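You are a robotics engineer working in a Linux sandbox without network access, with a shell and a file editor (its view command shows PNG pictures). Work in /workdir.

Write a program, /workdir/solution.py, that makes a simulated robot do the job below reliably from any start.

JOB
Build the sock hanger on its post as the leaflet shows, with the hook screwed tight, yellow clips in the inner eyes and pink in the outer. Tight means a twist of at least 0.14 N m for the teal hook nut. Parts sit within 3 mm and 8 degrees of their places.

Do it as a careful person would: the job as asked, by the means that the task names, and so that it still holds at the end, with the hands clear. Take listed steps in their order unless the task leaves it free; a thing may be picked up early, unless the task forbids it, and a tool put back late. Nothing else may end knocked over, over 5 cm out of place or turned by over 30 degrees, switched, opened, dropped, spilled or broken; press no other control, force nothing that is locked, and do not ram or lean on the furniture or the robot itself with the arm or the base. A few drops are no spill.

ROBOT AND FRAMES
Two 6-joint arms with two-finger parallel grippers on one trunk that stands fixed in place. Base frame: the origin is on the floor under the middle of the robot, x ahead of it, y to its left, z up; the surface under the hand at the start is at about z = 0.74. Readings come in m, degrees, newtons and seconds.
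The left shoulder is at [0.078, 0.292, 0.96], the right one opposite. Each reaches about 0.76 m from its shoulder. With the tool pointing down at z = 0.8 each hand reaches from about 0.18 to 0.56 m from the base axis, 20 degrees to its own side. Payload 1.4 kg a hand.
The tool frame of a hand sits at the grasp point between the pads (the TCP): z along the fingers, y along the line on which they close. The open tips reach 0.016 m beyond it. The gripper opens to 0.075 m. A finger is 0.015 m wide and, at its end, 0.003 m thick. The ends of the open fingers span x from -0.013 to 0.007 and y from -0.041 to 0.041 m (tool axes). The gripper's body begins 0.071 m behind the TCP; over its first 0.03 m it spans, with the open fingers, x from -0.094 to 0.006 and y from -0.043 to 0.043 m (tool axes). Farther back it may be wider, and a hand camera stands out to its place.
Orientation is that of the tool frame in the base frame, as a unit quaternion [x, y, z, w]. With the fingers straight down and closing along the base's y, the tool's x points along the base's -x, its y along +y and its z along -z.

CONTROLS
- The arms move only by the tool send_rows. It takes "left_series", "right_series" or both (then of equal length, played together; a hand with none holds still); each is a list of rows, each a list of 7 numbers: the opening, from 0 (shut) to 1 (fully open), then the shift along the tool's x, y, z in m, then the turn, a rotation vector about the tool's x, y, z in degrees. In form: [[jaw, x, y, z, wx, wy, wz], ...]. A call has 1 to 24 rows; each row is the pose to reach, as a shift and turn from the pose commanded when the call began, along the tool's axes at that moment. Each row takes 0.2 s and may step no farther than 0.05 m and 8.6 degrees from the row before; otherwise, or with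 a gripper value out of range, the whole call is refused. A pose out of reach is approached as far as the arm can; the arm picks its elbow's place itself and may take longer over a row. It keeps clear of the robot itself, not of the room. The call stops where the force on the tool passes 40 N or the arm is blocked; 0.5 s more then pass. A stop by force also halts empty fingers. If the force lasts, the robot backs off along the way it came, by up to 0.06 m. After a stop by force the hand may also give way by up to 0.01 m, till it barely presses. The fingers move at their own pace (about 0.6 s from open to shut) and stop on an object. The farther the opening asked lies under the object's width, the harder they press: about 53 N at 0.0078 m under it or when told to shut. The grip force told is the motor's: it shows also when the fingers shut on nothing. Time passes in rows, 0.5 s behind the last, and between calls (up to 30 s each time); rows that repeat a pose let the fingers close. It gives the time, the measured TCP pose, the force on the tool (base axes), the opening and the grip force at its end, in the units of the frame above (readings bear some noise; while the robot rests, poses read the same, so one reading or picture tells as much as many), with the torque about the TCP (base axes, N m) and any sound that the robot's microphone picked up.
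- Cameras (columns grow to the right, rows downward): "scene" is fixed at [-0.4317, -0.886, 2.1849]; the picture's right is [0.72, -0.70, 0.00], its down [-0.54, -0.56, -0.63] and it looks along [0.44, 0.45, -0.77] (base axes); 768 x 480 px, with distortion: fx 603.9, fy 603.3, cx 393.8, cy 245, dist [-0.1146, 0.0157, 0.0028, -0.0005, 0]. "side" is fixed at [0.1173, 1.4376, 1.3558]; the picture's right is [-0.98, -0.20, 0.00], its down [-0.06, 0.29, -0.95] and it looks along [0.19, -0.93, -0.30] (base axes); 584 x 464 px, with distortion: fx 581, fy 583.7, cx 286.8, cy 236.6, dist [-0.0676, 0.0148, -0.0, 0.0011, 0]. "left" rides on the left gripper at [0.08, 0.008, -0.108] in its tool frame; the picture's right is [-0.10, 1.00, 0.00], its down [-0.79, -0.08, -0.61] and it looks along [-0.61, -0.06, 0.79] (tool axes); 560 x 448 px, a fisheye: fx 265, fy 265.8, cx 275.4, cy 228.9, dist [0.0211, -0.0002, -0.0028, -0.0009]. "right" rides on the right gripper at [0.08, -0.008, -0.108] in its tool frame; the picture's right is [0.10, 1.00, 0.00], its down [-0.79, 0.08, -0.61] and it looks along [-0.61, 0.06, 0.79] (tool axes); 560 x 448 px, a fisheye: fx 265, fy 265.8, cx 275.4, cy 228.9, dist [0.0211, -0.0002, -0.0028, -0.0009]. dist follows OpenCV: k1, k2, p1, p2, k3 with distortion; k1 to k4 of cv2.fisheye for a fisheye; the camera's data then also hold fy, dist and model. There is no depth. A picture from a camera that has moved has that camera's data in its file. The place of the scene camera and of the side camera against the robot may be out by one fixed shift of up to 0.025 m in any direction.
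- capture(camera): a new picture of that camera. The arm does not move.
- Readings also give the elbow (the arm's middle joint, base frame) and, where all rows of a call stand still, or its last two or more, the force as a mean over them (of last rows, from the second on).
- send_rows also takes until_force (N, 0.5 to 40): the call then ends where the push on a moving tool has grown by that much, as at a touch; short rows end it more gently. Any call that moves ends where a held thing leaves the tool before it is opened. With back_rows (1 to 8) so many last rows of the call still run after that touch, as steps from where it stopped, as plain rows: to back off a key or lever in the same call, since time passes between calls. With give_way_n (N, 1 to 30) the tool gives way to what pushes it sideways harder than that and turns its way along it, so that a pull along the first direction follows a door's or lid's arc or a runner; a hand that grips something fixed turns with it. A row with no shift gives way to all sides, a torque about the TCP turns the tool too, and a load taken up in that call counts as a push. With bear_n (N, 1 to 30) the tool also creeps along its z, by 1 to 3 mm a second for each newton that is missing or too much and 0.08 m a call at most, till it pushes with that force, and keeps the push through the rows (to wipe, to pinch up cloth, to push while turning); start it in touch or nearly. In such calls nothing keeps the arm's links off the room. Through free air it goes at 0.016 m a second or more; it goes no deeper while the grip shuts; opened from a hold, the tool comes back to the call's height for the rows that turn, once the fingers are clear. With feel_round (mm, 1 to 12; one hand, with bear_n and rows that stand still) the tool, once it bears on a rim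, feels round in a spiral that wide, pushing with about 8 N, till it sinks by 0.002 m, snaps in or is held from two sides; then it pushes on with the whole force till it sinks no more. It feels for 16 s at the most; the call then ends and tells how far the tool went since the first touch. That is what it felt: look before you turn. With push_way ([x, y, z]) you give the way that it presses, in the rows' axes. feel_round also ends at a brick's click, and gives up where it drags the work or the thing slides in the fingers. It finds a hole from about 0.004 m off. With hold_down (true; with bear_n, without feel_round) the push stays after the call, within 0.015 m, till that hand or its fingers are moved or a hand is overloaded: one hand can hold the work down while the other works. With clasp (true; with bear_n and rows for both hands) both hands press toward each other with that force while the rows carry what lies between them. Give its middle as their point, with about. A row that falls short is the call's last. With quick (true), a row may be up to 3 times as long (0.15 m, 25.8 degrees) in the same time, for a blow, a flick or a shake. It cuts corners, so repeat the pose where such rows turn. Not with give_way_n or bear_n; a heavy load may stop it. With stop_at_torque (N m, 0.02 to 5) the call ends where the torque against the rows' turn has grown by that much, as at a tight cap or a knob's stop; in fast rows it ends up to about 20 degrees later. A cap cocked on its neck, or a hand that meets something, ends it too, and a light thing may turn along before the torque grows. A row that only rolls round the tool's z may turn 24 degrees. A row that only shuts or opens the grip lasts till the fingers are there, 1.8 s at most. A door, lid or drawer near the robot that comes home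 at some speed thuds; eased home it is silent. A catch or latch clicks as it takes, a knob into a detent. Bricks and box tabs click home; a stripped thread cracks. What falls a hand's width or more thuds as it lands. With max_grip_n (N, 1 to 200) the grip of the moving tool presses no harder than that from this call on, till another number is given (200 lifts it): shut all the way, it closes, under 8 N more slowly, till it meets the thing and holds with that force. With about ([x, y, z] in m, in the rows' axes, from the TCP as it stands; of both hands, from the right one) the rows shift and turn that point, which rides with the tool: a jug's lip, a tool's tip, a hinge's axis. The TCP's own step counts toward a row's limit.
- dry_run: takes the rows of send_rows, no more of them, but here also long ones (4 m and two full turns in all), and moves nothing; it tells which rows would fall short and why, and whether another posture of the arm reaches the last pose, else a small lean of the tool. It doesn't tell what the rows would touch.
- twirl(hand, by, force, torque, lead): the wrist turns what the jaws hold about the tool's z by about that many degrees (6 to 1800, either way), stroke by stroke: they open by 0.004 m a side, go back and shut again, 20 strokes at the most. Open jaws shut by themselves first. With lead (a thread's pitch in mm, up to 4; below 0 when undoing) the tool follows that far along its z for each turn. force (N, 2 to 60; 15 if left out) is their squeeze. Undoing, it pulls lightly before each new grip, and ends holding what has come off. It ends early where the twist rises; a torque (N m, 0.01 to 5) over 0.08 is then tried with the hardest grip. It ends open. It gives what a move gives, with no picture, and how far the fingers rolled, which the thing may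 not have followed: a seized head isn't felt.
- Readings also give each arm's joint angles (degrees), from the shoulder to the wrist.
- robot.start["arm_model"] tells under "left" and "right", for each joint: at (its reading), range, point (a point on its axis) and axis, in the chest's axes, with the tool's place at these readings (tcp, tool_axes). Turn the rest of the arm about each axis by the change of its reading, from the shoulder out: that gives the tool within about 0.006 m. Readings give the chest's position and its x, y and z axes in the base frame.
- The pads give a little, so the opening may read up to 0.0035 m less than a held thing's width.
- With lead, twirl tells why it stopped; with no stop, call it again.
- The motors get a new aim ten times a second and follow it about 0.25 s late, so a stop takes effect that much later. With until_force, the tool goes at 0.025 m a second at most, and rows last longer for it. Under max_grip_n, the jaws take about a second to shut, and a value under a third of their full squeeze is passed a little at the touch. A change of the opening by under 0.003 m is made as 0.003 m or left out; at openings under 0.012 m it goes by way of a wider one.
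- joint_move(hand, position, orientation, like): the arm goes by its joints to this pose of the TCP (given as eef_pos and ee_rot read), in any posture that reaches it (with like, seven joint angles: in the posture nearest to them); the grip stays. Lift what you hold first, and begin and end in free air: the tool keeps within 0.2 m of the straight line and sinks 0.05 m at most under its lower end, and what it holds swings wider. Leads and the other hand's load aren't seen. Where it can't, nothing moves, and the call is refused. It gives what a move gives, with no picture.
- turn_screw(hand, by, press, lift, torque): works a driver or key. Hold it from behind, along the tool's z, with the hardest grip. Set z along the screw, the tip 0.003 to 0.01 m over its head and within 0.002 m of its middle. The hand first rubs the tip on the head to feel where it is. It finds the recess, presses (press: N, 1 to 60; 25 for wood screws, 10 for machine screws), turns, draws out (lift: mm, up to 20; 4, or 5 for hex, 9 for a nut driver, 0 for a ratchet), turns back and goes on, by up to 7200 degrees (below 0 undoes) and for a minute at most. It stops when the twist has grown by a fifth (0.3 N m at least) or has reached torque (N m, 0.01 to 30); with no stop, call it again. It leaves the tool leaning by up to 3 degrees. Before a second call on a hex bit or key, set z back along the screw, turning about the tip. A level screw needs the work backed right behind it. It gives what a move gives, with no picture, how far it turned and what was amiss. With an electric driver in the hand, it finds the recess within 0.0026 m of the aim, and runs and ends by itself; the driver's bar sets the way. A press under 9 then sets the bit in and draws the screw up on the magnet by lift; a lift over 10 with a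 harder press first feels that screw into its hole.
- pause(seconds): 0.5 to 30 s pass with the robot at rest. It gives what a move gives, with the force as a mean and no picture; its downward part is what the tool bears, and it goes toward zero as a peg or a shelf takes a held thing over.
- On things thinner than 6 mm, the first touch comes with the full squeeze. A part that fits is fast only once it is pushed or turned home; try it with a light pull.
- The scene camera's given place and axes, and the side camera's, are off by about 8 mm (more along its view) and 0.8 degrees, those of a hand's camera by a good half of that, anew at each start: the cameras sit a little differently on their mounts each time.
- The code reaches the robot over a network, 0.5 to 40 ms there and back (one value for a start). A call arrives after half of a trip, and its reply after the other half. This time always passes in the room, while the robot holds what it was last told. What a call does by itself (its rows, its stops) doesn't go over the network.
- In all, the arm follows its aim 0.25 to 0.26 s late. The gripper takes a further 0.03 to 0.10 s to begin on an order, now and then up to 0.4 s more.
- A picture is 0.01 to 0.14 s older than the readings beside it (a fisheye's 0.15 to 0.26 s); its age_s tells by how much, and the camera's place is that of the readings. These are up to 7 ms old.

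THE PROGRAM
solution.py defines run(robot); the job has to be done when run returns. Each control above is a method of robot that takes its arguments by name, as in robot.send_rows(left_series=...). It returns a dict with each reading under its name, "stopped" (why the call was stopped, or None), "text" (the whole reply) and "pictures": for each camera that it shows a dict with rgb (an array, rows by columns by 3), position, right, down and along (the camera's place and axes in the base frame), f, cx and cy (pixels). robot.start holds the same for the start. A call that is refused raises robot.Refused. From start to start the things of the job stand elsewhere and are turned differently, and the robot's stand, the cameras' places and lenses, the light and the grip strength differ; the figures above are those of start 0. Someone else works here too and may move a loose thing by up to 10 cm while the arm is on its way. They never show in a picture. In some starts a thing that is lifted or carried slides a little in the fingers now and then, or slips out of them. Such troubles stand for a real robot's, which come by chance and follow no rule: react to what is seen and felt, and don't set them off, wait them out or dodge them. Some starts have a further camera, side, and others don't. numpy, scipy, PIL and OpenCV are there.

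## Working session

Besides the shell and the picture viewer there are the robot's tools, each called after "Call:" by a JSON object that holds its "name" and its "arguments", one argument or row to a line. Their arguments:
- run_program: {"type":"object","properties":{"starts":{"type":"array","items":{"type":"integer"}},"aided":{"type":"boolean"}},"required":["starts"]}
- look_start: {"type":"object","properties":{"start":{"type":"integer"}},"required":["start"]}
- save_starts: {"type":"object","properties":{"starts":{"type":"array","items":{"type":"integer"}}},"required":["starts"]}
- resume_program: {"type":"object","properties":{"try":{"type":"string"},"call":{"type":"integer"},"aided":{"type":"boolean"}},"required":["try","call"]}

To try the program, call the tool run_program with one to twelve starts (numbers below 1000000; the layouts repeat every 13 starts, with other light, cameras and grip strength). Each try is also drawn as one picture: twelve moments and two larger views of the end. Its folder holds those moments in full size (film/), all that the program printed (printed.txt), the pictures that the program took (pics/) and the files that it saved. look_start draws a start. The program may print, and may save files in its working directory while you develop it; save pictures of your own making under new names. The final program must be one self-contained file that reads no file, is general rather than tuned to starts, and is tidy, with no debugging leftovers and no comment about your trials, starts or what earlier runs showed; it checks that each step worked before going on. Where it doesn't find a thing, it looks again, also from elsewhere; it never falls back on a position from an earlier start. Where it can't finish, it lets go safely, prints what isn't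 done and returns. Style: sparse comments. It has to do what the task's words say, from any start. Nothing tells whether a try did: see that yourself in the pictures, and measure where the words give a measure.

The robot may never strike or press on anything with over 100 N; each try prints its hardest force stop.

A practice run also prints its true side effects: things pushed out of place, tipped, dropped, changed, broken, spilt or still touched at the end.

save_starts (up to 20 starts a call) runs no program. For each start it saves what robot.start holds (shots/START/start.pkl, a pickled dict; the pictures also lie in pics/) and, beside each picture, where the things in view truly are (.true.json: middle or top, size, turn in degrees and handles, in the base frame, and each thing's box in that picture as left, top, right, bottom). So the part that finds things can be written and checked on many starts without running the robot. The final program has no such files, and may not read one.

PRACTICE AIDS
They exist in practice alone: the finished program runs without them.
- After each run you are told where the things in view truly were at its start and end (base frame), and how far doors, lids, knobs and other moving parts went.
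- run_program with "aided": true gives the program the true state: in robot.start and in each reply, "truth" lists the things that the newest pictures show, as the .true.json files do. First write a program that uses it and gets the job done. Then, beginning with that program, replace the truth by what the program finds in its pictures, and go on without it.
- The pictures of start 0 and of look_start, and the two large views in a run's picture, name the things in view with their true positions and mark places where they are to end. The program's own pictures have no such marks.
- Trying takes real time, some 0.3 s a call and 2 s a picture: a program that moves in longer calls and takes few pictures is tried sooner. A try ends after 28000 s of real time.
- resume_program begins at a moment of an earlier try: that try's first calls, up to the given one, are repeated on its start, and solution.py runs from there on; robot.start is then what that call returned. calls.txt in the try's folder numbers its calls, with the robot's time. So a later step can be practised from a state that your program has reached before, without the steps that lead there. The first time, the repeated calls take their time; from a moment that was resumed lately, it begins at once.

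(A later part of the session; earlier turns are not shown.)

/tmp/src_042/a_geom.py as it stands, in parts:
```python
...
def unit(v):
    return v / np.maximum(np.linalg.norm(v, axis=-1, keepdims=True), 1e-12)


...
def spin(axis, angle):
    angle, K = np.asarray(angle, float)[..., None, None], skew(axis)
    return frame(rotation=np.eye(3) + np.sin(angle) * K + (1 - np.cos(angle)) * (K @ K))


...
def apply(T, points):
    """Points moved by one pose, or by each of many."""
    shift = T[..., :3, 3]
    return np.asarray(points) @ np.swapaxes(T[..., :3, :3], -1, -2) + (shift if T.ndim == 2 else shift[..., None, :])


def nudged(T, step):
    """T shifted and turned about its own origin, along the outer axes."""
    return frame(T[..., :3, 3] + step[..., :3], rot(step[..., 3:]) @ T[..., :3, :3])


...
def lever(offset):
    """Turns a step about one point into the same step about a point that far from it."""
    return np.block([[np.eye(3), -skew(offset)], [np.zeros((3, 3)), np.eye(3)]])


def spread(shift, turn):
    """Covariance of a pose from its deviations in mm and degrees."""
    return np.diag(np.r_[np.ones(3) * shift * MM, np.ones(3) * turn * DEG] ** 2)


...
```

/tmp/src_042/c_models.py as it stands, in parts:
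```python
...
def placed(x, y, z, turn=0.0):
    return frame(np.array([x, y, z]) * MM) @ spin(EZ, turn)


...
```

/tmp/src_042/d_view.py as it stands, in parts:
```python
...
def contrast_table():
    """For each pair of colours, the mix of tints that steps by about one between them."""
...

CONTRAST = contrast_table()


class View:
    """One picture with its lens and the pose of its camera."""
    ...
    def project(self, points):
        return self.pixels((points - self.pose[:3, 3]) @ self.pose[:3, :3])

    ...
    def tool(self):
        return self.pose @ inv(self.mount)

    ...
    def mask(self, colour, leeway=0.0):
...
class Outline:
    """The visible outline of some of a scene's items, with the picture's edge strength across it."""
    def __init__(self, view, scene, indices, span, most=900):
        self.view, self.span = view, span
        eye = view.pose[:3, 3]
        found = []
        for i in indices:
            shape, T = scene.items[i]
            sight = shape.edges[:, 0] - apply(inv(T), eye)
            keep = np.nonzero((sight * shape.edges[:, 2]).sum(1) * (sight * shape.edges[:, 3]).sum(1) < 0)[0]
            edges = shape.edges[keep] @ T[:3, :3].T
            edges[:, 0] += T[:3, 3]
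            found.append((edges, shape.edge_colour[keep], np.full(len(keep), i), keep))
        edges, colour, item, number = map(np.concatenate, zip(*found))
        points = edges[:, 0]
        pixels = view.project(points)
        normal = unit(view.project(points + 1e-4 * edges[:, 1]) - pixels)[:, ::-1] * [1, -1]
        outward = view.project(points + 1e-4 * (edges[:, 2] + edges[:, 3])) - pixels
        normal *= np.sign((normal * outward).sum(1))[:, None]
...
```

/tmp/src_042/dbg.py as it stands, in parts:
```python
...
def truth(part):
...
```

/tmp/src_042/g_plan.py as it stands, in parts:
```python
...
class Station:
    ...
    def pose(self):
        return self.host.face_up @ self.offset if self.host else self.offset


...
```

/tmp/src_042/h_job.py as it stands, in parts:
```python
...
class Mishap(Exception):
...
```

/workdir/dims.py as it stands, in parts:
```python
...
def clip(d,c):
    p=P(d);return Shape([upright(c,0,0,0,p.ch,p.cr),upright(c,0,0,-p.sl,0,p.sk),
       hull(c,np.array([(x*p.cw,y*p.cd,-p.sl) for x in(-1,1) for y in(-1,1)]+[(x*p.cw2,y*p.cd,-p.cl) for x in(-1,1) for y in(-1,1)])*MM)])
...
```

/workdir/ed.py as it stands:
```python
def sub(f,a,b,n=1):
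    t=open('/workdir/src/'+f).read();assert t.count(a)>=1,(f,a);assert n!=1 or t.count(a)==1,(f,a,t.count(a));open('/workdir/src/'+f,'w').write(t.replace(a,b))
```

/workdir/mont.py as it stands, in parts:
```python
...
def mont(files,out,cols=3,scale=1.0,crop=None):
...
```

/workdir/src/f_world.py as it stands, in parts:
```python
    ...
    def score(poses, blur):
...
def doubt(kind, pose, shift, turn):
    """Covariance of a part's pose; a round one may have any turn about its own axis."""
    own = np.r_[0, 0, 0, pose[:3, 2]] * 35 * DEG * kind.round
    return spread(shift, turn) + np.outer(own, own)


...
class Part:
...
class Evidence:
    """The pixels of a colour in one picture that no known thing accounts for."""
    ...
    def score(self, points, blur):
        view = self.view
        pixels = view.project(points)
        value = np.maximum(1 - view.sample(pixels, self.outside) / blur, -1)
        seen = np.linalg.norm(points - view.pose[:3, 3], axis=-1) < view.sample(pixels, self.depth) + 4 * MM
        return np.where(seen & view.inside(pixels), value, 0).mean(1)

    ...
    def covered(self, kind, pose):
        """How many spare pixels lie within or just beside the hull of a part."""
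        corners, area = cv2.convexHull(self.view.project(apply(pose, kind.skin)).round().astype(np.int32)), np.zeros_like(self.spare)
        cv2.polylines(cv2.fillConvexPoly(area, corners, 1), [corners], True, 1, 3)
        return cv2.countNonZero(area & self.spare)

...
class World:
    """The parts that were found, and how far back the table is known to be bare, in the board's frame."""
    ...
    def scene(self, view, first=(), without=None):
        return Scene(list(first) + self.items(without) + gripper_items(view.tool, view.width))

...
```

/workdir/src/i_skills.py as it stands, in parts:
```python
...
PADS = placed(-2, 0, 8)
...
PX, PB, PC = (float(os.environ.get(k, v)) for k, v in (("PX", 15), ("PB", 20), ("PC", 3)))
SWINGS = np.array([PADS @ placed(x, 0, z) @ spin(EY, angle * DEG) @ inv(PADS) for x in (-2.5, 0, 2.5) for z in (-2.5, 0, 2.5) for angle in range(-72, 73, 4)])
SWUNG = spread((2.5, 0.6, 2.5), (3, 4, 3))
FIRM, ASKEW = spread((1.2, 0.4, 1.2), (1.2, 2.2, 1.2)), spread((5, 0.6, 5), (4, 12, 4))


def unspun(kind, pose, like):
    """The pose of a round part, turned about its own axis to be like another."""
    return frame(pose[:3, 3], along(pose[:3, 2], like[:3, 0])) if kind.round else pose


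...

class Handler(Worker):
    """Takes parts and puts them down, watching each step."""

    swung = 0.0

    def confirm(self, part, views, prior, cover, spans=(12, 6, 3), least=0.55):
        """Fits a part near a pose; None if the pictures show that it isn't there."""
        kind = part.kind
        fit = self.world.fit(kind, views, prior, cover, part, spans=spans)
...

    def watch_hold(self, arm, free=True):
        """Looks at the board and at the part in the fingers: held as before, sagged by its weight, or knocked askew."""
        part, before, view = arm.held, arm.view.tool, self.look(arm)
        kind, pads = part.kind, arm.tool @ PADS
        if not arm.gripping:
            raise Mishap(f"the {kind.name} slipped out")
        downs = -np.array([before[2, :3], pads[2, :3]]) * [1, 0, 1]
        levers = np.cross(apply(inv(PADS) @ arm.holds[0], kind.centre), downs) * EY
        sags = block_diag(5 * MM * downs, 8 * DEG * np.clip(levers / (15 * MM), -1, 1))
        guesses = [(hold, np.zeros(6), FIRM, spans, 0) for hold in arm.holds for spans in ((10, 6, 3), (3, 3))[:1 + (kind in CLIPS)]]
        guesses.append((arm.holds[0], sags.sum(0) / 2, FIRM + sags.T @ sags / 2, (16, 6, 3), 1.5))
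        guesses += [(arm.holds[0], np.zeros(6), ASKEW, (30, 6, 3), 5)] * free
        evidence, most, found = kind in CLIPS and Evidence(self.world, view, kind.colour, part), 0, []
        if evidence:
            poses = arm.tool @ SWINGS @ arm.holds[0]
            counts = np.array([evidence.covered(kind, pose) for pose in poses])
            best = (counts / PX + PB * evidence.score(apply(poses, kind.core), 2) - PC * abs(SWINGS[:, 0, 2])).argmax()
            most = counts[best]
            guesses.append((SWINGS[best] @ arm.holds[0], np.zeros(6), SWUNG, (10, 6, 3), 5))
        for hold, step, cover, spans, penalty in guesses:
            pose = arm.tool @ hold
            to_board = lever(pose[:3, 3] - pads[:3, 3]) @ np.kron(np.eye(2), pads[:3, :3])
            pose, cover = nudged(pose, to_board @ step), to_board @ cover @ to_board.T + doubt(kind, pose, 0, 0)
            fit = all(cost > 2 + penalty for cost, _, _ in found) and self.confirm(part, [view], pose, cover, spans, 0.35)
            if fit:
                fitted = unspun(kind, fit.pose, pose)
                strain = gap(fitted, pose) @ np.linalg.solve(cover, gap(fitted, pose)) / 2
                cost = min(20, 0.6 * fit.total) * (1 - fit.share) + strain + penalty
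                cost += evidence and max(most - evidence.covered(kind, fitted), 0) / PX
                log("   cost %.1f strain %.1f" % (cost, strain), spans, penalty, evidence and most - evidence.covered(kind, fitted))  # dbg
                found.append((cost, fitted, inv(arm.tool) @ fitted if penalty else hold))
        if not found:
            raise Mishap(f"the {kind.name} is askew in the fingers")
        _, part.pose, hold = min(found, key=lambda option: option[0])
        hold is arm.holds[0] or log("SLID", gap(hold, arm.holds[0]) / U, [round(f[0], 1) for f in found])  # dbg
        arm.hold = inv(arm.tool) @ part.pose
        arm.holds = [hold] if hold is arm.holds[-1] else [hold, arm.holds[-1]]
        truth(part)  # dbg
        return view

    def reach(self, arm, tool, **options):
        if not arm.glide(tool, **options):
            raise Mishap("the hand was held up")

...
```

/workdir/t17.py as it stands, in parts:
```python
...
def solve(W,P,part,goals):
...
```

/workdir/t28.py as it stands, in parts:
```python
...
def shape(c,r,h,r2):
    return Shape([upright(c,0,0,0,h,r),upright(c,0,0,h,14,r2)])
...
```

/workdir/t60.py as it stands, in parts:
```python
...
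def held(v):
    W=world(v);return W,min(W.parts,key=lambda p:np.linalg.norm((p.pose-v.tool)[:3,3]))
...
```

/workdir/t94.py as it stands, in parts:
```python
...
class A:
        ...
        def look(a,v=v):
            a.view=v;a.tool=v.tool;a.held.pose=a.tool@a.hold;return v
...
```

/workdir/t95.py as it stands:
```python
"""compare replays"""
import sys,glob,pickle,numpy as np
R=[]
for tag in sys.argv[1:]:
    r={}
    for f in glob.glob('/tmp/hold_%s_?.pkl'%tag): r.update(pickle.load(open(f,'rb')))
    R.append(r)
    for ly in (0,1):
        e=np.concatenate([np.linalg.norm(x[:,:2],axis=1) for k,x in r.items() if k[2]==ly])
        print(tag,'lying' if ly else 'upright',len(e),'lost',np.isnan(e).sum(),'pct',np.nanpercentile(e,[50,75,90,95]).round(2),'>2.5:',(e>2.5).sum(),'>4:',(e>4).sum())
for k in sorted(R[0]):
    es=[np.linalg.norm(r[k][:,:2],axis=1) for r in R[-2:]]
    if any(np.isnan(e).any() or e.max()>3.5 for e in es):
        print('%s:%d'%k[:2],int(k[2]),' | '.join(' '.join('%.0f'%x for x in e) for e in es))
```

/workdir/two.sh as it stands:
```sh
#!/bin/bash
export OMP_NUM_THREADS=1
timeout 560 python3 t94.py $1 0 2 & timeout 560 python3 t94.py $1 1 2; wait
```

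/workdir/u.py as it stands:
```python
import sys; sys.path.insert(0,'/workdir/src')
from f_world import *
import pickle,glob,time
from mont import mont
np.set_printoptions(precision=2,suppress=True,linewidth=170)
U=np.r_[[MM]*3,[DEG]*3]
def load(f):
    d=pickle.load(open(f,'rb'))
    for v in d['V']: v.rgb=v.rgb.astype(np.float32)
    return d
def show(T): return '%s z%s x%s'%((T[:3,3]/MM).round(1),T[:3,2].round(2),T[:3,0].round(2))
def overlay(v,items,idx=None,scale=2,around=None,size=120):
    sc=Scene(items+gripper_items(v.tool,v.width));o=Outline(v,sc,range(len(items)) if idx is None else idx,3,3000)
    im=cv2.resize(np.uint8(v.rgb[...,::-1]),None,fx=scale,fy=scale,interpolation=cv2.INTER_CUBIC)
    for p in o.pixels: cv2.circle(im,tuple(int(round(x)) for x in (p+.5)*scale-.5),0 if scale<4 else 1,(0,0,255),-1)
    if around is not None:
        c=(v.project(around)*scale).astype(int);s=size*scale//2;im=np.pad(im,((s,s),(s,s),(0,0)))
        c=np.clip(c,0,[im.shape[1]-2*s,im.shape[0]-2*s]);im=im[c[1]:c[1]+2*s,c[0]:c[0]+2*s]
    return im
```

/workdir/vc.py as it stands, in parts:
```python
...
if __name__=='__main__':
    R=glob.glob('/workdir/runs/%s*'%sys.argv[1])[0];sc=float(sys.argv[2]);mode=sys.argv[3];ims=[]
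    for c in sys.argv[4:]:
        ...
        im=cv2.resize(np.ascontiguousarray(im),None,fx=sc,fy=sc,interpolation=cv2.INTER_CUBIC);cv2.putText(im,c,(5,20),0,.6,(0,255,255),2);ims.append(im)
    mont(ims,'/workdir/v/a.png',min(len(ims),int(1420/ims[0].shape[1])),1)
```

```bash
cd /workdir; export OMP_NUM_THREADS=1; python3 t94.py x 0 1 043_start3012:45 | head -42 | cut -c1-130;  python3 t94.py x 0 1 039_start2007:46 | head -45 | cut -c1-130; python3 - <<'EOF'
import pickle
for k in pickle.load(open('/tmp/carries.pkl','rb')):
    if (k['run'][5:],k['looks'][0]['c']) in (('039_start2007',46),('026_start138',72),('040_start2016',168),('039_start2011',50)): print(k['run'],[l['c'] for l in k['looks']])
EOF
```

```text
      confirm pink clip 0.93 25 abs 0.00 [-0.3   0.27  0.11 -5.32  2.13  1.36]
         cost 1.7 strain 0.5 (10, 6, 3) 0 -30
45 True err [-1.4  0.4  0.1] old [-1.4  0.4  0.1] tilt 84.0
      confirm pink clip 0.84 16 abs 0.00 [ 2.53  0.9   0.01  3.27 -4.41 20.22]
         cost 8.7 strain 6.6 (10, 6, 3) 0 4
      confirm pink clip 0.53 19 abs 0.05 [ 0.21  0.18  0.13 -0.1   0.89 -0.19]
         cost 9.9 strain 0.2 (3, 3) 0 4
      confirm pink clip 0.95 21 abs 0.00 [ 0.39  0.06  1.24  3.46 -7.72  7.13]
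         cost 3.5 strain 1.2 (16, 6, 3) 1.5 3
      SLID [ 0.99  0.1   3.4   0.45 11.25  0.41] [np.float64(8.7), np.float64(9.9), np.float64(3.5)]
51 True err [7.2 3.6 0.4] old [7.2 3.6 0.4] tilt 1.0
      confirm pink clip 0.87 13 abs 0.00 [-0.24 -0.03 -0.71 -0.12  0.33 -9.46]
         cost 1.7 strain 0.2 (10, 6, 3) 0 4
54 True err [ 5.9  5.2 -2.3] old [ 5.9  5.2 -2.3] tilt 13.0
      confirm pink clip 0.88 14 abs 0.00 [ -0.16  -0.09  -0.73   0.1    0.02 -34.92]
         cost 2.0 strain 0.2 (10, 6, 3) 0 9
56 True err [ 5.5  4.5 -2.5] old [ 5.5  4.5 -2.5] tilt 13.0
      confirm pink clip 0.90 18 abs 0.00 [ 0.01  0.23 -1.13  0.49 -1.11 -0.67]
         cost 8.0 strain 0.9 (10, 6, 3) 0 88
      confirm pink clip 0.94 17 abs 0.00 [-0.2   0.15 -1.13 -0.19  0.03  7.  ]
         cost 7.0 strain 0.7 (3, 3) 0 86
      confirm pink clip 0.89 34 abs 0.03 [-0.12 -0.25  0.58 -2.65  1.86 -4.03]
         cost 3.4 strain 1.3 (10, 6, 3) 0 -10
      confirm pink clip 0.81 29 abs 0.04 [ -0.02  -0.28   1.06  -4.33  -1.81 -20.12]
         cost 4.8 strain 0.9 (3, 3) 0 -7
      SLID [ -0.99  -0.1   -3.4   -0.45 -11.25  -0.41] [np.float64(8.0), np.float64(7.0), np.float64(3.4), np.float64(4.8)]
58 False err [0.8 0.6 1.8] old [ 8.2  6.6 -2.5] tilt 14.0
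      confirm pink clip 0.42 20 abs 0.00 [  0.04   0.35  -0.17  -3.67  -1.14 -72.71]
         cost 42.3 strain 5.7 (10, 6, 3) 0 374
      confirm pink clip 0.67 14 abs 0.00 [ 0.47  0.18 -0.38  0.59  0.53  4.87]
         cost 30.1 strain 0.3 (3, 3) 0 384
      confirm pink clip 0.56 25 abs 0.00 [-1.56 -0.95  7.7  -6.6   6.9   9.87]
         cost 32.3 strain 11.2 (16, 6, 3) 1.5 160
      confirm pink clip 0.93 51 abs 0.00 [ 1.06  0.94 -1.73  3.67  2.77  7.68]
         cost 7.2 strain 0.4 (10, 6, 3) 5 5
      SLID [ -0.63  -0.15  -2.54   0.2  -23.67   0.37] [np.float64(42.3), np.float64(30.1), np.float64(32.3), np.float64(7.2)]
61 False err [0.6 0.8 2.2] old [15.2 12.1 -3. ] tilt 29.0
      confirm pink clip 0.91 58 abs 0.00 [ 0.04 -0.2  -0.49 -0.13  3.16  3.98]
         cost 3.0 strain 0.9 (10, 6, 3) 0 4
      confirm pink clip 0.91 58 abs 0.00 [ 0.05 -0.2  -0.57  0.15  3.34  4.38]
         cost 3.0 strain 0.8 (3, 3) 0 4
      confirm pink clip 0.56 24 abs 0.00 [-0.7   0.01  0.94 -3.23  3.25 -3.63]
      confirm yellow clip 0.90 28 abs 0.01 [-0.11 -0.06  0.47  2.76 -2.26 -0.94]
         cost 2.0 strain 0.2 (10, 6, 3) 0 -39
46 True err [-1.   0.4 -0.2] old [-1.   0.4 -0.2] tilt 83.0
      confirm yellow clip 0.71 25 abs 0.01 [-0.2  -0.01  0.06 -0.17  0.75 14.79]
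         cost 5.8 strain 0.1 (10, 6, 3) 0 0
      confirm yellow clip 0.81 29 abs 0.00 [-0.27 -0.05  0.23 -0.14  0.81 11.87]
         cost 4.0 strain 0.1 (3, 3) 0 0
      confirm yellow clip 0.74 17 abs 0.00 [-1.62 -0.69  0.1   0.07  0.13  1.38]
         cost 5.3 strain 0.1 (16, 6, 3) 1.5 1
51 True err [-0.4 -0.3  1. ] old [ 2.3  0.8 -1.8] tilt 1.0
      confirm yellow clip 0.69 18 abs 0.00 [ 1.02  0.    0.13  1.01 -6.32 -1.67]
         cost 9.6 strain 4.8 (10, 6, 3) 0 0
      confirm yellow clip 0.62 23 abs 0.00 [-0.24 -0.06  0.27  0.08  0.56  3.43]
         cost 7.6 strain 0.1 (3, 3) 0 -4
      confirm yellow clip 0.65 15 abs 0.00 [ 3.29  0.84 -2.18  1.7  -5.9   7.52]
         cost 13.1 strain 5.8 (16, 6, 3) 1.5 15
      confirm yellow clip 0.77 17 abs 0.00 [ 1.45  0.73 -2.42  2.1  -5.42 -6.2 ]
         cost 8.4 strain 0.3 (30, 6, 3) 5 2
      confirm yellow clip 0.95 18 abs 0.00 [  1.17   0.09   0.2    2.05  -5.81 -23.12]
         cost 7.3 strain 1.7 (10, 6, 3) 5 0
      SLID [ 1.95  0.35  1.14 -2.5  13.59 -2.35] [np.float64(9.6), np.float64(7.6), np.float64(13.1), np.float64(8.4), np.float64(
53 True err [8.4 1.2 1.3] old [ 5.7  2.1 -2.7] tilt 4.0
      confirm yellow clip 0.81 17 abs 0.00 [ 0.36 -0.21 -1.57  0.91  0.76 -8.17]
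         cost 3.9 strain 1.3 (10, 6, 3) 0 3
      confirm yellow clip 0.89 16 abs 0.00 [ 0.32 -0.17 -1.66  0.48  0.88 -5.4 ]
         cost 2.6 strain 1.3 (3, 3) 0 1
      confirm yellow clip 0.73 16 abs 0.00 [ 1.65  0.71 -1.41  5.56 -6.15 19.57]
         cost 12.0 strain 8.4 (10, 6, 3) 0 0
      confirm yellow clip 0.80 28 abs 0.00 [-0.3  -0.17  0.48 -0.29  0.78  1.17]
         cost 4.2 strain 0.2 (3, 3) 0 -4
56 True err [ 7.7  1.1 -0.5] old [ 2.   0.6 -1. ] tilt 8.0
      confirm yellow clip 0.76 16 abs 0.00 [ 0.39 -0.11 -1.37  1.01  1.06 -6.26]
         cost 4.0 strain 1.0 (10, 6, 3) 0 0
      confirm yellow clip 0.89 16 abs 0.00 [ 0.4  -0.08 -1.45  0.73  1.1  -4.88]
         cost 2.4 strain 1.1 (3, 3) 0 2
      confirm yellow clip 0.77 17 abs 0.00 [ 2.08  0.8  -1.83  5.47 -7.17 23.46]
         cost 14.3 strain 11.1 (10, 6, 3) 0 2
      confirm yellow clip 0.83 30 abs 0.02 [-0.28 -0.11  0.47 -0.02  0.38  1.35]
         cost 3.5 strain 0.1 (3, 3) 0 -4
59 True err [8.2 1.5 0.3] old [ 5.8  2.5 -4.7] tilt 5.0
      confirm yellow clip 0.76 16 abs 0.00 [ 0.43 -0.13 -1.68  0.87  1.02 -8.6 ]
         cost 4.7 strain 1.5 (10, 6, 3) 0 3
      confirm yellow clip 0.85 17 abs 0.00 [ 0.36 -0.02 -1.66  0.23  0.98 -4.45]
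         cost 3.3 strain 1.2 (3, 3) 0 4
      confirm yellow clip 0.66 21 abs 0.00 [-0.11  0.03  0.42  1.19  0.27  6.63]
runs/026_start138 [72, 77, 83, 85, 87, 94, 96, 98, 101]
runs/039_start2007 [46, 51, 53, 56, 59, 62, 64, 67, 70, 72, 75, 82, 88, 90, 93, 96]
runs/039_start2011 [50, 55, 57, 60, 63, 65, 68, 70, 72, 75, 77, 80, 83, 85]
runs/040_start2016 [168, 173, 175, 177, 179, 181]Exception ignored on flushing sys.stdout:
BrokenPipeError: [Errno 32] Broken pipe
```

```bash
cd /workdir; cat > t96.py <<'EOF'
"""t96.py RUN:call ...: zoom with masks"""
from u import *
from vc import load
from j_build import *
ims=[]
for a in sys.argv[1:]:
    r,c=a.split(':');R=glob.glob('/workdir/runs/%s*'%r)[0]
    v=load(R,int(c));tip=v.tool[:3,3]
    W=World();W.parts=[Part(next(x for x in KINDS if x.name==n),p,spread(1,1)) for n,p in v.parts]
    part=min(W.parts,key=lambda p:np.linalg.norm(p.pose[:3,3]-tip));kind=part.kind
    o=Outline(v,W.scene(v,[part.item],part),[0],6);e=Evidence(W,v,kind.colour,part)
    x,y=v.project(tip).astype(int);x0,y0=x-30,y-35;S=4;w=np.s_[y0:y0+75,x0:x0+58]
    im=np.uint8(255*(v.rgb[w][...,::-1]/255)**.75);im=cv2.resize(im,None,fx=S,fy=S,interpolation=cv2.INTER_CUBIC)
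    m=cv2.resize(np.uint8(np.dstack([e.spare[w]*255,v.mask(kind.colour)[w]*255,v.mask(kind.colour,.1)[w]*160])),None,fx=S,fy=S,interpolation=cv2.INTER_NEAREST)
    for p in o.pixels:
        for i in (im,m): cv2.circle(i,tuple(((p-[x0,y0]+.5)*S).astype(int)),1,(0,160,0),-1)
    cv2.putText(im,a[-8:],(5,20),0,.6,(255,0,0),2);ims.append(np.vstack([im,m]))
mont(ims,'/workdir/v/a.png',6,1)
EOF
python3 t96.py 043_start3012:51 043_start3012:54 039_start2007:51 039_start2007:53 039_start2007:56 026_start138:77 026_start138:83 040_start2016:168 040_start2016:173 040_start2016:177 039_start2011:68 039_start2011:77
```

```text
(no output)
```

View /workdir/v/a.png

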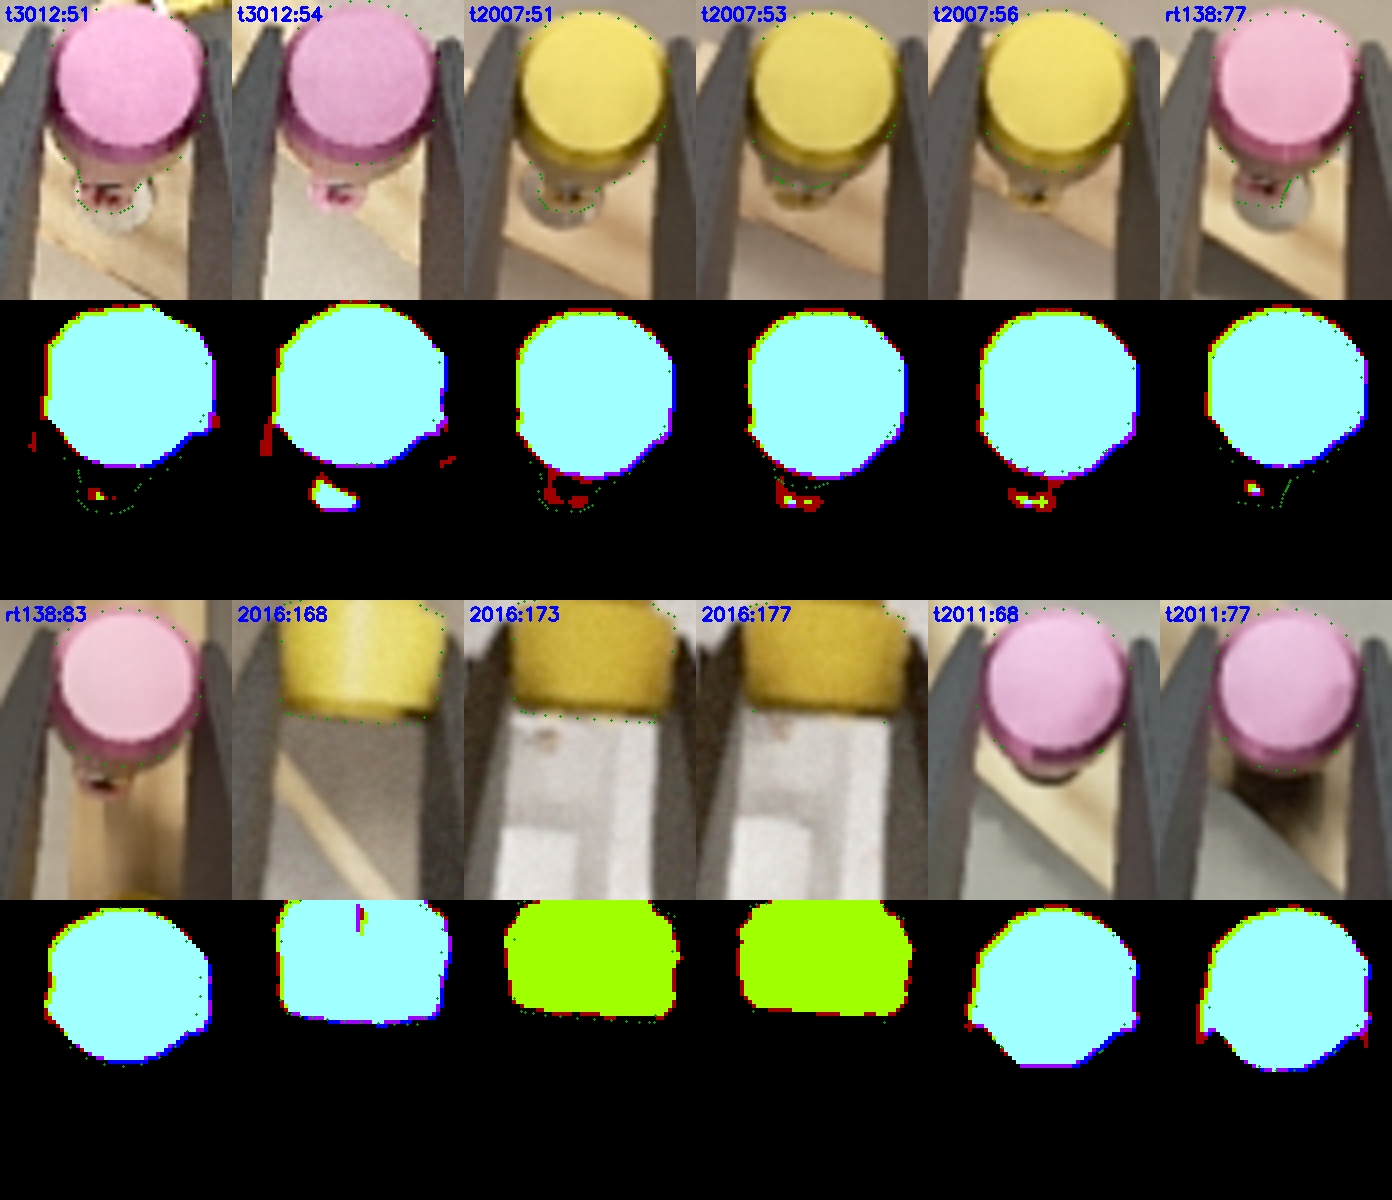

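```bash
cd /workdir; python3 - <<'EOF'
from ed import sub
sub('d_view.py', '''            sight = shape.edges[:, 0] - apply(inv(T), eye)
            keep = np.nonzero((sight * shape.edges[:, 2]).sum(1) * (sight * shape.edges[:, 3]).sum(1) < 0)[0]
''', '''            sight = unit(shape.edges[:, 0] - apply(inv(T), eye))
            facing = np.einsum("nj,nkj->kn", sight, shape.edges[:, 2:4])
            # The walls of a clip that is seen end-on mirror what lies behind them.
            mirrors = np.isin(shape.edge_colour, (YELLOW, PINK)) & (abs(sight[:, 2]) > G1) & (facing.min(0) > -G2)
            keep = np.nonzero((facing.prod(0) < 0) & ~mirrors)[0]
''')
sub('d_view.py', '''CONTRAST = contrast_table()
''', '''CONTRAST = contrast_table()
import os
G1, G2 = (float(os.environ.get(k, v)) for k, v in (("G1", 0.92), ("G2", 0.6)))
''')
EOF
./two.sh v2; python3 t95.py base v1 v2
```

```text
done 60 93s
done 60 100s
base upright 518 lost 0 pct [0.86 1.28 2.04 2.81] >2.5: 34 >4: 15
base lying 362 lost 0 pct [0.93 2.09 6.03 9.87] >2.5: 80 >4: 57
v1 upright 518 lost 0 pct [0.83 1.21 1.77 2.31] >2.5: 21 >4: 14
v1 lying 362 lost 0 pct [0.73 1.32 2.46 4.32] >2.5: 36 >4: 20
v2 upright 518 lost 0 pct [0.89 1.29 1.91 2.53] >2.5: 28 >4: 13
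v2 lying 362 lost 0 pct [0.71 1.25 1.95 2.86] >2.5: 23 >4: 9
026_start132:55 1 10 11 10 | 10 11 10
026_start138:72 1 1 5 7 5 8 1 0 0 1 | 2 1 1 1 2 2 2 0 2
027_start154:588 0 1 0 0 0 0 0 1 1 1 0 1 11 | 1 0 0 0 1 1 1 1 2 0 0 11
027_start154:699 0 10 11 11 | 10 11 11
027_start154:750 0 9 12 13 | 9 12 13
027_start154:833 0 12 5 5 6 5 4 | 12 5 5 6 5 4
038_start2005:426 0 4 3 2 3 2 2 2 3 2 | 4 3 2 3 2 2 1 3 2
039_start2007:46 1 1 1 8 8 8 8 1 1 0 1 1 0 0 0 1 0 | 1 0 1 0 1 0 0 0 0 2 1 0 0 0 1 0
039_start2007:609 0 2 2 1 1 4 1 1 1 | 2 1 1 1 1 1 0 1
039_start2011:50 1 3 1 1 0 1 2 4 1 3 3 4 2 4 4 | 2 1 1 0 1 2 4 3 3 3 4 3 4 5
040_start2016:168 1 0 5 5 5 4 4 | 0 5 5 5 4 4
043_start3012:45 1 1 8 8 7 1 1 1 0 0 0 1 1 0 0 0 0 0 1 1 | 2 1 1 0 3 1 1 0 0 0 1 1 0 0 0 0 0 1 1
```

```bash
cd /workdir; G1=0.95 G2=0.45 ./two.sh v3; G1=0.92 G2=0.35 ./two.sh v4; cp src/i_skills.py /tmp/i_v2.py; python3 - <<'EOF'
from ed import sub
sub('i_skills.py', "for spans in ((10, 6, 3), (3, 3))[:1 + (kind in CLIPS)]]", "for spans in ((10, 6, 3),)]")
EOF
./two.sh v5; G1=0.95 G2=0.45 ./two.sh v6; python3 t95.py v2 v3 v4 v5 v6
```

```text
done 60 92s
done 60 103s
done 60 96s
done 60 102s
done 60 89s
done 60 98s
done 60 92s
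done 60 101s
v2 upright 518 lost 0 pct [0.89 1.29 1.91 2.53] >2.5: 28 >4: 13
v2 lying 362 lost 0 pct [0.71 1.25 1.95 2.86] >2.5: 23 >4: 9
v3 upright 518 lost 0 pct [0.84 1.24 1.81 2.31] >2.5: 20 >4: 13
v3 lying 362 lost 0 pct [0.71 1.25 1.93 2.86] >2.5: 23 >4: 9
v4 upright 518 lost 0 pct [0.88 1.26 1.93 2.55] >2.5: 28 >4: 13
v4 lying 362 lost 0 pct [0.71 1.25 1.95 2.81] >2.5: 24 >4: 9
v5 upright 518 lost 0 pct [0.92 1.32 2.03 2.65] >2.5: 33 >4: 13
v5 lying 362 lost 0 pct [0.73 1.37 2.17 3.32] >2.5: 29 >4: 12
v6 upright 518 lost 0 pct [0.86 1.29 2.03 2.61] >2.5: 31 >4: 14
v6 lying 362 lost 0 pct [0.73 1.36 2.1  3.34] >2.5: 29 >4: 12
026_start132:55 1 10 11 10 | 10 11 10
027_start154:76 1 0 4 1 0 0 1 1 1 2 1 | 0 4 1 0 0 1 1 1 2 1
027_start154:588 0 1 0 0 0 1 1 1 2 1 0 0 11 | 1 0 0 1 0 0 1 1 1 0 1 11
027_start154:699 0 10 11 11 | 10 11 11
027_start154:750 0 10 12 13 | 10 12 13
027_start154:833 0 12 5 5 6 5 4 | 12 5 5 6 5 4
028_start159:48 1 0 5 6 2 1 0 4 0 1 1 2 1 | 0 5 6 2 1 0 4 0 1 1 2 1
030_start169:387 0 1 1 1 1 1 1 0 0 1 | 2 1 4 1 1 1 0 0 1
038_start2005:426 0 4 3 2 3 2 2 2 3 2 | 4 3 4 3 2 2 2 3 2
039_start2011:50 1 2 1 1 0 1 2 4 3 3 3 4 3 4 5 | 2 1 1 0 1 2 4 3 3 3 4 3 4 5
040_start2016:168 1 0 5 5 4 4 4 | 0 5 5 4 4 4
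```

```bash
cd /workdir; cp /tmp/i_v2.py src/i_skills.py; python3 - <<'EOF'
from ed import sub
sub('d_view.py', '''import os
G1, G2 = (float(os.environ.get(k, v)) for k, v in (("G1", 0.92), ("G2", 0.6)))
''','')
sub('d_view.py','> G1) & (facing.min(0) > -G2)','> 0.95) & (facing.min(0) > -0.45)')
EOF
export OMP_NUM_THREADS=1; python3 t94.py x 0 1 040_start2016:168 2>&1| head -36 | cut -c1-130; ./rl.sh 040_start2016 "look|cf" | awk '{c=substr($1,2)+0} c>=158&&c<=200'; python3 vc.py 040_start2016 0.62 f 168 173 177 181
```

```text
      confirm yellow clip 0.95 76 abs 0.00 [ 0.26  0.03 -1.64  5.05  4.06 -0.81]
         cost 2.4 strain 1.4 (10, 6, 3) 0 0
      confirm yellow clip 0.90 66 abs 0.00 [ 0.01 -0.14 -0.43  4.41  4.84 -0.89]
         cost 2.0 strain 0.1 (3, 3) 0 0
168 True err [-0.4 -0.2  0.5] old [-0.1 -0.1 -0.3] tilt 84.0
      confirm yellow clip 0.90 65 abs 0.00 [ 2.62  0.73 -0.23 -0.08  1.38 -3.5 ]
         cost 5.4 strain 3.5 (10, 6, 3) 0 0
      confirm yellow clip 0.92 67 abs 0.00 [ 2.67  0.76 -0.26 -0.12  1.43 -3.38]
         cost 5.3 strain 3.6 (3, 3) 0 0
      confirm yellow clip 0.92 60 abs 0.00 [ 0.43  0.26  2.52 -1.19  6.52 -4.14]
         cost 4.0 strain 1.0 (16, 6, 3) 1.5 0
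      SLID [-2.25  0.12  3.38 -0.16  2.19  0.15] [np.float64(5.4), np.float64(5.3), np.float64(4.0)]
173 True err [ 4.5  1.  -1. ] old [ 4.5  0.9 -1. ] tilt 1.0
      confirm yellow clip 0.92 59 abs 0.00 [-0.1  -0.03  0.04 -0.    0.06 -3.78]
         cost 2.0 strain 0.0 (10, 6, 3) 0 6
175 True err [ 4.5 -0.6  1. ] old [ 4.6 -0.6  1. ] tilt 2.0
      confirm yellow clip 0.84 54 abs 0.00 [ 0.05  0.04 -0.13 -0.34  0.78 -3.8 ]
         cost 3.4 strain 0.1 (10, 6, 3) 0 3
      confirm yellow clip 0.84 49 abs 0.00 [ 0.24  0.1  -0.08  0.04 -0.26 -4.49]
         cost 3.3 strain 0.0 (3, 3) 0 3
      confirm yellow clip 0.84 51 abs 0.00 [ 1.4   0.42 -0.24 -0.77  3.33 -1.35]
         cost 6.4 strain 3.1 (10, 6, 3) 0 0
      confirm yellow clip 0.85 60 abs 0.00 [ 1.05  0.35  0.09  0.07 -0.13 -2.61]
         cost 3.7 strain 0.4 (3, 3) 0 3
177 False err [ 4.8  1.2 -0.8] old [ 4.2  1.  -0.9] tilt 2.0
      confirm yellow clip 0.98 53 abs 0.00 [ 0.26  0.01  0.07  0.02  0.21 -6.03]
         cost 0.4 strain 0.0 (10, 6, 3) 0 0
179 False err [ 4.3  0.7 -0.8] old [ 4.4  0.7 -0.8] tilt 3.0
      confirm yellow clip 0.98 55 abs 0.00 [-0.6  -0.17  0.12 -0.19  1.03 -5.69]
         cost 0.5 strain 0.2 (10, 6, 3) 0 0
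181 False err [ 3.7  0.2 -0.1] old [ 3.6  0.2 -0.1] tilt 2.0
done 1 2s
c162 cf yellow 0.87 72 abs 0.00 [0.7 1 -0.8 -3.3 -3.8 0.5]
c164 cf yellow 0.89 73 abs 0.00 [-0.1 -0.1 -0.2 1.1 1.3 -0.2]
c166 grip 19.9 of 21.2 miss [-1.1 -2.1 0.7]
c168 cf yellow 0.95 76 abs 0.00 [0.3 0 -1.6 5 4.1 -0.8]
c168 TRUTH [-125.8 -31.1 786] yaw -49 tilt 84 m-t [-0.1 -0.1 -0.3]
c173 cf yellow 0.90 65 abs 0.00 [2.6 0.7 -0.2 -0.1 1.4 -3.5]
c173 cf yellow 0.92 60 abs 0.00 [0.4 0.3 2.5 -1.2 6.5 -4.1]
c173 SLID [-2.3 0.1 3.4 -0.2 2.2 0.2] [np.float64(5.4), np.float64(4.0)]
c173 TRUTH [14.1 -367.2 869] yaw 86 tilt 1 m-t [4.5 0.9 -1]
c175 cf yellow 0.92 59 abs 0.00 [-0.1 0 0 0 0.1 -3.8]
c175 TRUTH [11.1 -367.4 857] yaw 87 tilt 2 m-t [4.6 -0.6 1]
c175 line 60 [0.6 -1.1 1.5] [-0.2 0] 
c177 cf yellow 0.84 54 abs 0.00 [0 0 -0.1 -0.3 0.8 -3.8]
c177 cf yellow 0.84 51 abs 0.00 [1.4 0.4 -0.2 -0.8 3.3 -1.3]
c177 TRUTH [10.1 -367.5 844] yaw 86 tilt 2 m-t [4.2 1 -0.9]
c177 line 46 [-1 0.4 0.6] [-0.2 0.7] 
c179 cf yellow 0.98 53 abs 0.00 [0.3 0 0.1 0 0.2 -6]
c179 TRUTH [10.1 -367.5 809] yaw 86 tilt 3 m-t [4.4 0.7 -0.8]
c179 line 10 [-0.7 0.1 1.7] [0.3 -0.7] 
c181 cf yellow 0.98 55 abs 0.00 [-0.6 -0.2 0.1 -0.2 1 -5.7]
c181 TRUTH [13.1 -368.3 803] yaw 87 tilt 2 m-t [3.6 0.2 -0.1]
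c181 seat [1.7 -0.9 8.9 -0.5 -0.2 0.3] [-1.9 0.6 5.9]
c184 cf yellow 0.95 69 abs 0.00 [-0.8 -0.2 0.1 -0.1 1.1 -3.4]
c184 TRUTH [12 -366.4 863] yaw 87 tilt 2 m-t [3.3 0.8 -0.3]
c186 cf yellow 0.94 63 abs 0.00 [-0.5 -0.1 0.2 -0.1 0.8 -4.3]
c186 TRUTH [12.1 -368.3 860] yaw 87 tilt 2 m-t [3.6 0.5 -0.3]
c186 line 60 [1.1 -1 3.2] [-0.3 -0.5] 
c188 cf yellow 0.89 50 abs 0.00 [0.1 0.1 0.2 0.4 -0.6 -6.1]
c188 cf yellow 0.90 56 abs 0.00 [1.2 0.4 0 -0.5 2.9 -2.8]
c188 TRUTH [10.2 -368.5 843] yaw 86 tilt 1 m-t [5.4 1 -0.4]
c188 line 46 [1.1 -0.4 0.1] [0.2 -1.3] 
c190 cf yellow 0.94 64 abs 0.00 [-0.3 -0.1 0.1 -0.4 1.4 -5.1]
c190 TRUTH [10.1 -367.5 808] yaw 87 tilt 0 m-t [4.4 0.9 0.4]
c190 line 10 [-0.2 0.5 1.9] [-0.5 1.7] 
c192 cf yellow 0.78 38 abs 0.00 [-1.8 -0.5 -0.2 -1 3.3 -0.3]
c192 cf yellow 0.81 38 abs 0.01 [0.1 0.1 0.1 -0.5 2.4 -0.8]
c192 cf yellow 0.83 43 abs 0.01 [-0.9 0 5 -0.3 1.7 66.5]
c192 SLID [2.3 -0.1 -3.4 0.2 -2.2 -0.2] [np.float64(6.1), np.float64(4.7), np.float64(6.2)]
c192 TRUTH [13.1 -368.3 795] yaw 86 tilt 2 m-t [0.8 0.1 -0.5]
c192 seat [-1.6 -1.1 0.4 -0.2 -1.2 0.1] [1.1 -0.8 1.1]
c195 cf yellow 0.86 60 abs 0.00 [0.3 -0.6 0 -0.1 1.1 -4.2]
c195 TRUTH [12.1 -368.3 794] yaw 86 tilt 0 m-t [2.7 0.7 0]
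```

View /workdir/v/a.png

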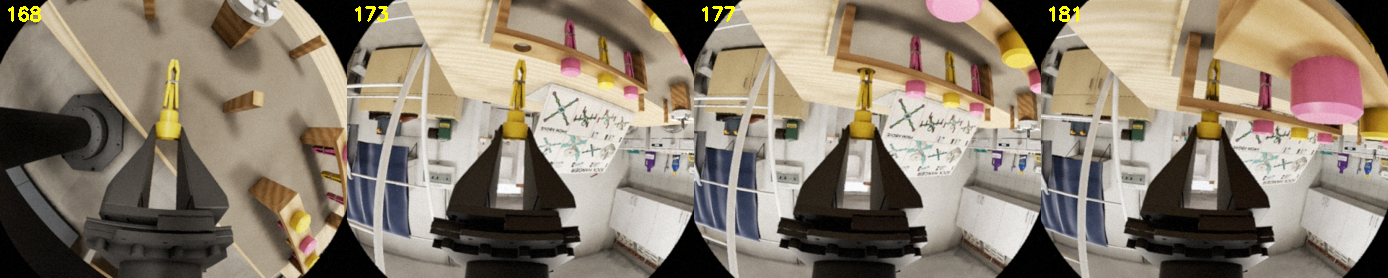

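```bash
cd /workdir; python3 - <<'EOF'
import re
p='/workdir/src/i_skills.py';s=open(p).read()
a=s.index('import os');b=s.index('\n\n\ndef unspun')
s=s[:a]+'''SWINGS = np.array([PADS @ placed(x, 0, z) @ spin(EY, angle * DEG) @ inv(PADS)
                   for x in (-2.5, 0, 2.5) for z in (-2.5, 0, 2.5) for angle in range(-72, 73, 4)])
FIRM, SWUNG, ASKEW = spread((1.2, 0.4, 1.2), (1.2, 2.2, 1.2)), spread((2.5, 0.6, 2.5), (3, 4, 3)), spread((5, 0.6, 5), (4, 12, 4))'''+s[b:]
a=s.index('    def watch_hold');b=s.index('    def reach')
s=s[:a]+'''    def watch_hold(self, arm, free=True):
        """Looks at the board and at the part in the fingers, and takes the likeliest guess at how it is held."""
        part, before, view = arm.held, arm.view.tool, self.look(arm)
        kind, pads, found = part.kind, arm.tool @ PADS, []
        if not arm.gripping:
            raise Mishap(f"the {kind.name} slipped out")
        guesses = hold_guesses(arm, before, free)
        evidence = kind in CLIPS and Evidence(self.world, view, kind.colour, part)
        if evidence:
            poses = arm.tool @ SWINGS @ arm.holds[0]
            counts = np.array([evidence.covered(kind, pose) for pose in poses])
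            best = (counts / 15 + 20 * evidence.score(apply(poses, kind.core), 2) - 3 * abs(SWINGS[:, 0, 2])).argmax()
            guesses.append(Guess(SWINGS[best] @ arm.holds[0], SWUNG, (10, 6, 3), 5))
        for hold, cover, spans, penalty, step in guesses:
            pose = arm.tool @ hold
            to_board = lever(pose[:3, 3] - pads[:3, 3]) @ np.kron(np.eye(2), pads[:3, :3])
            pose, cover = nudged(pose, to_board @ step), to_board @ cover @ to_board.T + doubt(kind, pose, 0, 0)
            fit = all(cost > 2 + penalty for cost, _, _ in found) and self.confirm(part, [view], pose, cover, spans, 0.35)
            if fit:
                fitted = unspun(kind, fit.pose, pose)
                strain = gap(fitted, pose) @ np.linalg.solve(cover, gap(fitted, pose)) / 2
                left_out = evidence and max(counts[best] - evidence.covered(kind, fitted), 0)
                cost = min(20, 0.6 * fit.total) * (1 - fit.share) + strain + penalty + left_out / 15
                found.append((cost, fitted, inv(arm.tool) @ fitted if penalty else hold))
        if not found:
            raise Mishap(f"the {kind.name} is askew in the fingers")
        _, part.pose, hold = min(found, key=lambda option: option[0])
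        hold is arm.holds[0] or log("SLID", gap(hold, arm.holds[0]) / U, [round(float(f[0]), 1) for f in found])  # dbg
        arm.hold = inv(arm.tool) @ part.pose
        arm.holds = [hold] if hold is arm.holds[-1] else [hold, arm.holds[-1]]
        truth(part)  # dbg
        return view

'''+s[b:]
s=s.replace('''class Handler(Worker):''','''Guess = namedtuple("Guess", "hold cover spans penalty step", defaults=(0, np.zeros(6)))


def hold_guesses(arm, before, free):
    """The part is held as before, has sagged by its weight or, if it is free, was knocked askew."""
    kind, last = arm.held.kind, arm.holds[0]
    downs = -np.array([before[2, :3], arm.tool[2, :3]]) * [1, 0, 1]
    levers = np.cross(apply(inv(PADS) @ last, kind.centre), downs) * EY
    sags = block_diag(5 * MM * downs, 8 * DEG * np.clip(levers / (15 * MM), -1, 1))
    guesses = [Guess(hold, FIRM, spans) for hold in arm.holds for spans in ((10, 6, 3), (3, 3))[:1 + (kind in CLIPS)]]
    guesses.append(Guess(last, FIRM + sags.T @ sags / 2, (16, 6, 3), 1.5, sags.sum(0) / 2))
    return guesses + [Guess(last, ASKEW, (30, 6, 3), 5)] * free


class Handler(Worker):''')
open(p,'w').write(s)
EOF
./two.sh v7; python3 t95.py v3 v7 | head -4; python3 t82.py 043_start3012 112 124 | cut -c1-200; grep -A12 "^--- 12[01] " runs/043_start3012/replies.txt | grep -v -E "^left|chest|joint angles|elbow" | cut -c1-260
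```

```text
done 60 96s
done 60 105s
v3 upright 518 lost 0 pct [0.84 1.24 1.81 2.31] >2.5: 20 >4: 13
v3 lying 362 lost 0 pct [0.71 1.25 1.93 2.86] >2.5: 23 >4: 9
v7 upright 518 lost 0 pct [0.84 1.24 1.81 2.31] >2.5: 20 >4: 13
v7 lying 362 lost 0 pct [0.71 1.25 1.93 2.86] >2.5: 23 >4: 9
113 r  3 goal [-47.  23. 138.  15.] | chg   1.7   2.4   0.2  -3.5 | lead   0.2   0.7   0.4  -0.6 | aim-q   0.2   0.6   0.2  -0.1 | miss   0.0   0.1   0.3  -0.4 [-0.6  0.2 -1.2] 
115 r  3 goal [-46.  27. 138.  10.] | chg   0.7   3.7  -0.2  -4.0 | lead   0.2   0.7  -0.6  -0.5 | aim-q   0.2   0.8  -0.6  -0.6 | miss   0.0  -0.1   0.0   0.1 [-0.1 -0.3  0.2] 
117 r  6 goal [-51.  21. 147.   8.] | chg  -4.9  -5.5   9.3  -2.0 | lead  -0.3  -0.8   0.4  -0.5 | aim-q  -0.2  -0.8   0.5  -0.5 | miss  -0.1  -0.0  -0.0  -0.0 [-0.1 -0.7  0.2] T
118 r  4 goal [-51.  14. 146.  17.] | chg   0.4  -7.3  -1.0   8.4 | lead   0.2  -0.8  -0.6   0.5 | aim-q   0.2  -0.8  -0.2   0.1 | miss   0.0   0.0  -0.3   0.4 [ 0.5 -0.6  0.6] 
120 r  4 goal [-59.  14. 143.  24.] | chg  -8.3   0.3  -3.3   6.8 | lead  -0.3   0.7  -0.5   0.5 | aim-q  -0.4   0.7  -0.5   0.2 | miss   0.1  -0.1  -0.0   0.3 [-0.2  0.7  0.2] 
121 r  6 goal [-49. -11. 151.  37.] | chg  10.4 -25.7   8.3  12.5 | lead   0.2  -0.8   0.4   0.4 | aim-q   5.5 -13.1   4.3   6.8 | miss  -5.3  12.3  -3.9  -6.3 [  4.9 -35.5 -23.6] 
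123 r  3 goal [-54.  -4. 144.  38.] | chg   0.0  -4.7  -2.9   7.6 | lead  -0.0  -0.8  -0.5   0.4 | aim-q  -0.1  -0.6  -0.5   0.4 | miss   0.1  -0.2   0.0   0.0 [0.3 0.2 0.6] 
--- 120 send_rows {} 
 t: 211.5
right_eef_pos: [0.2729, -0.4459, 0.8063]
right_ee_rot: [0.946, 0.247, 0.198, -0.065]
right_contact_force: [-0.2, 1.5, 1.0]
--
--- 121 send_rows {} 
 t: 212.8
right_eef_pos: [0.2746, -0.4132, 0.8402]
right_ee_rot: [0.948, 0.245, 0.196, -0.061]
right_contact_force: [-0.4, -1.4, -1.3]
```

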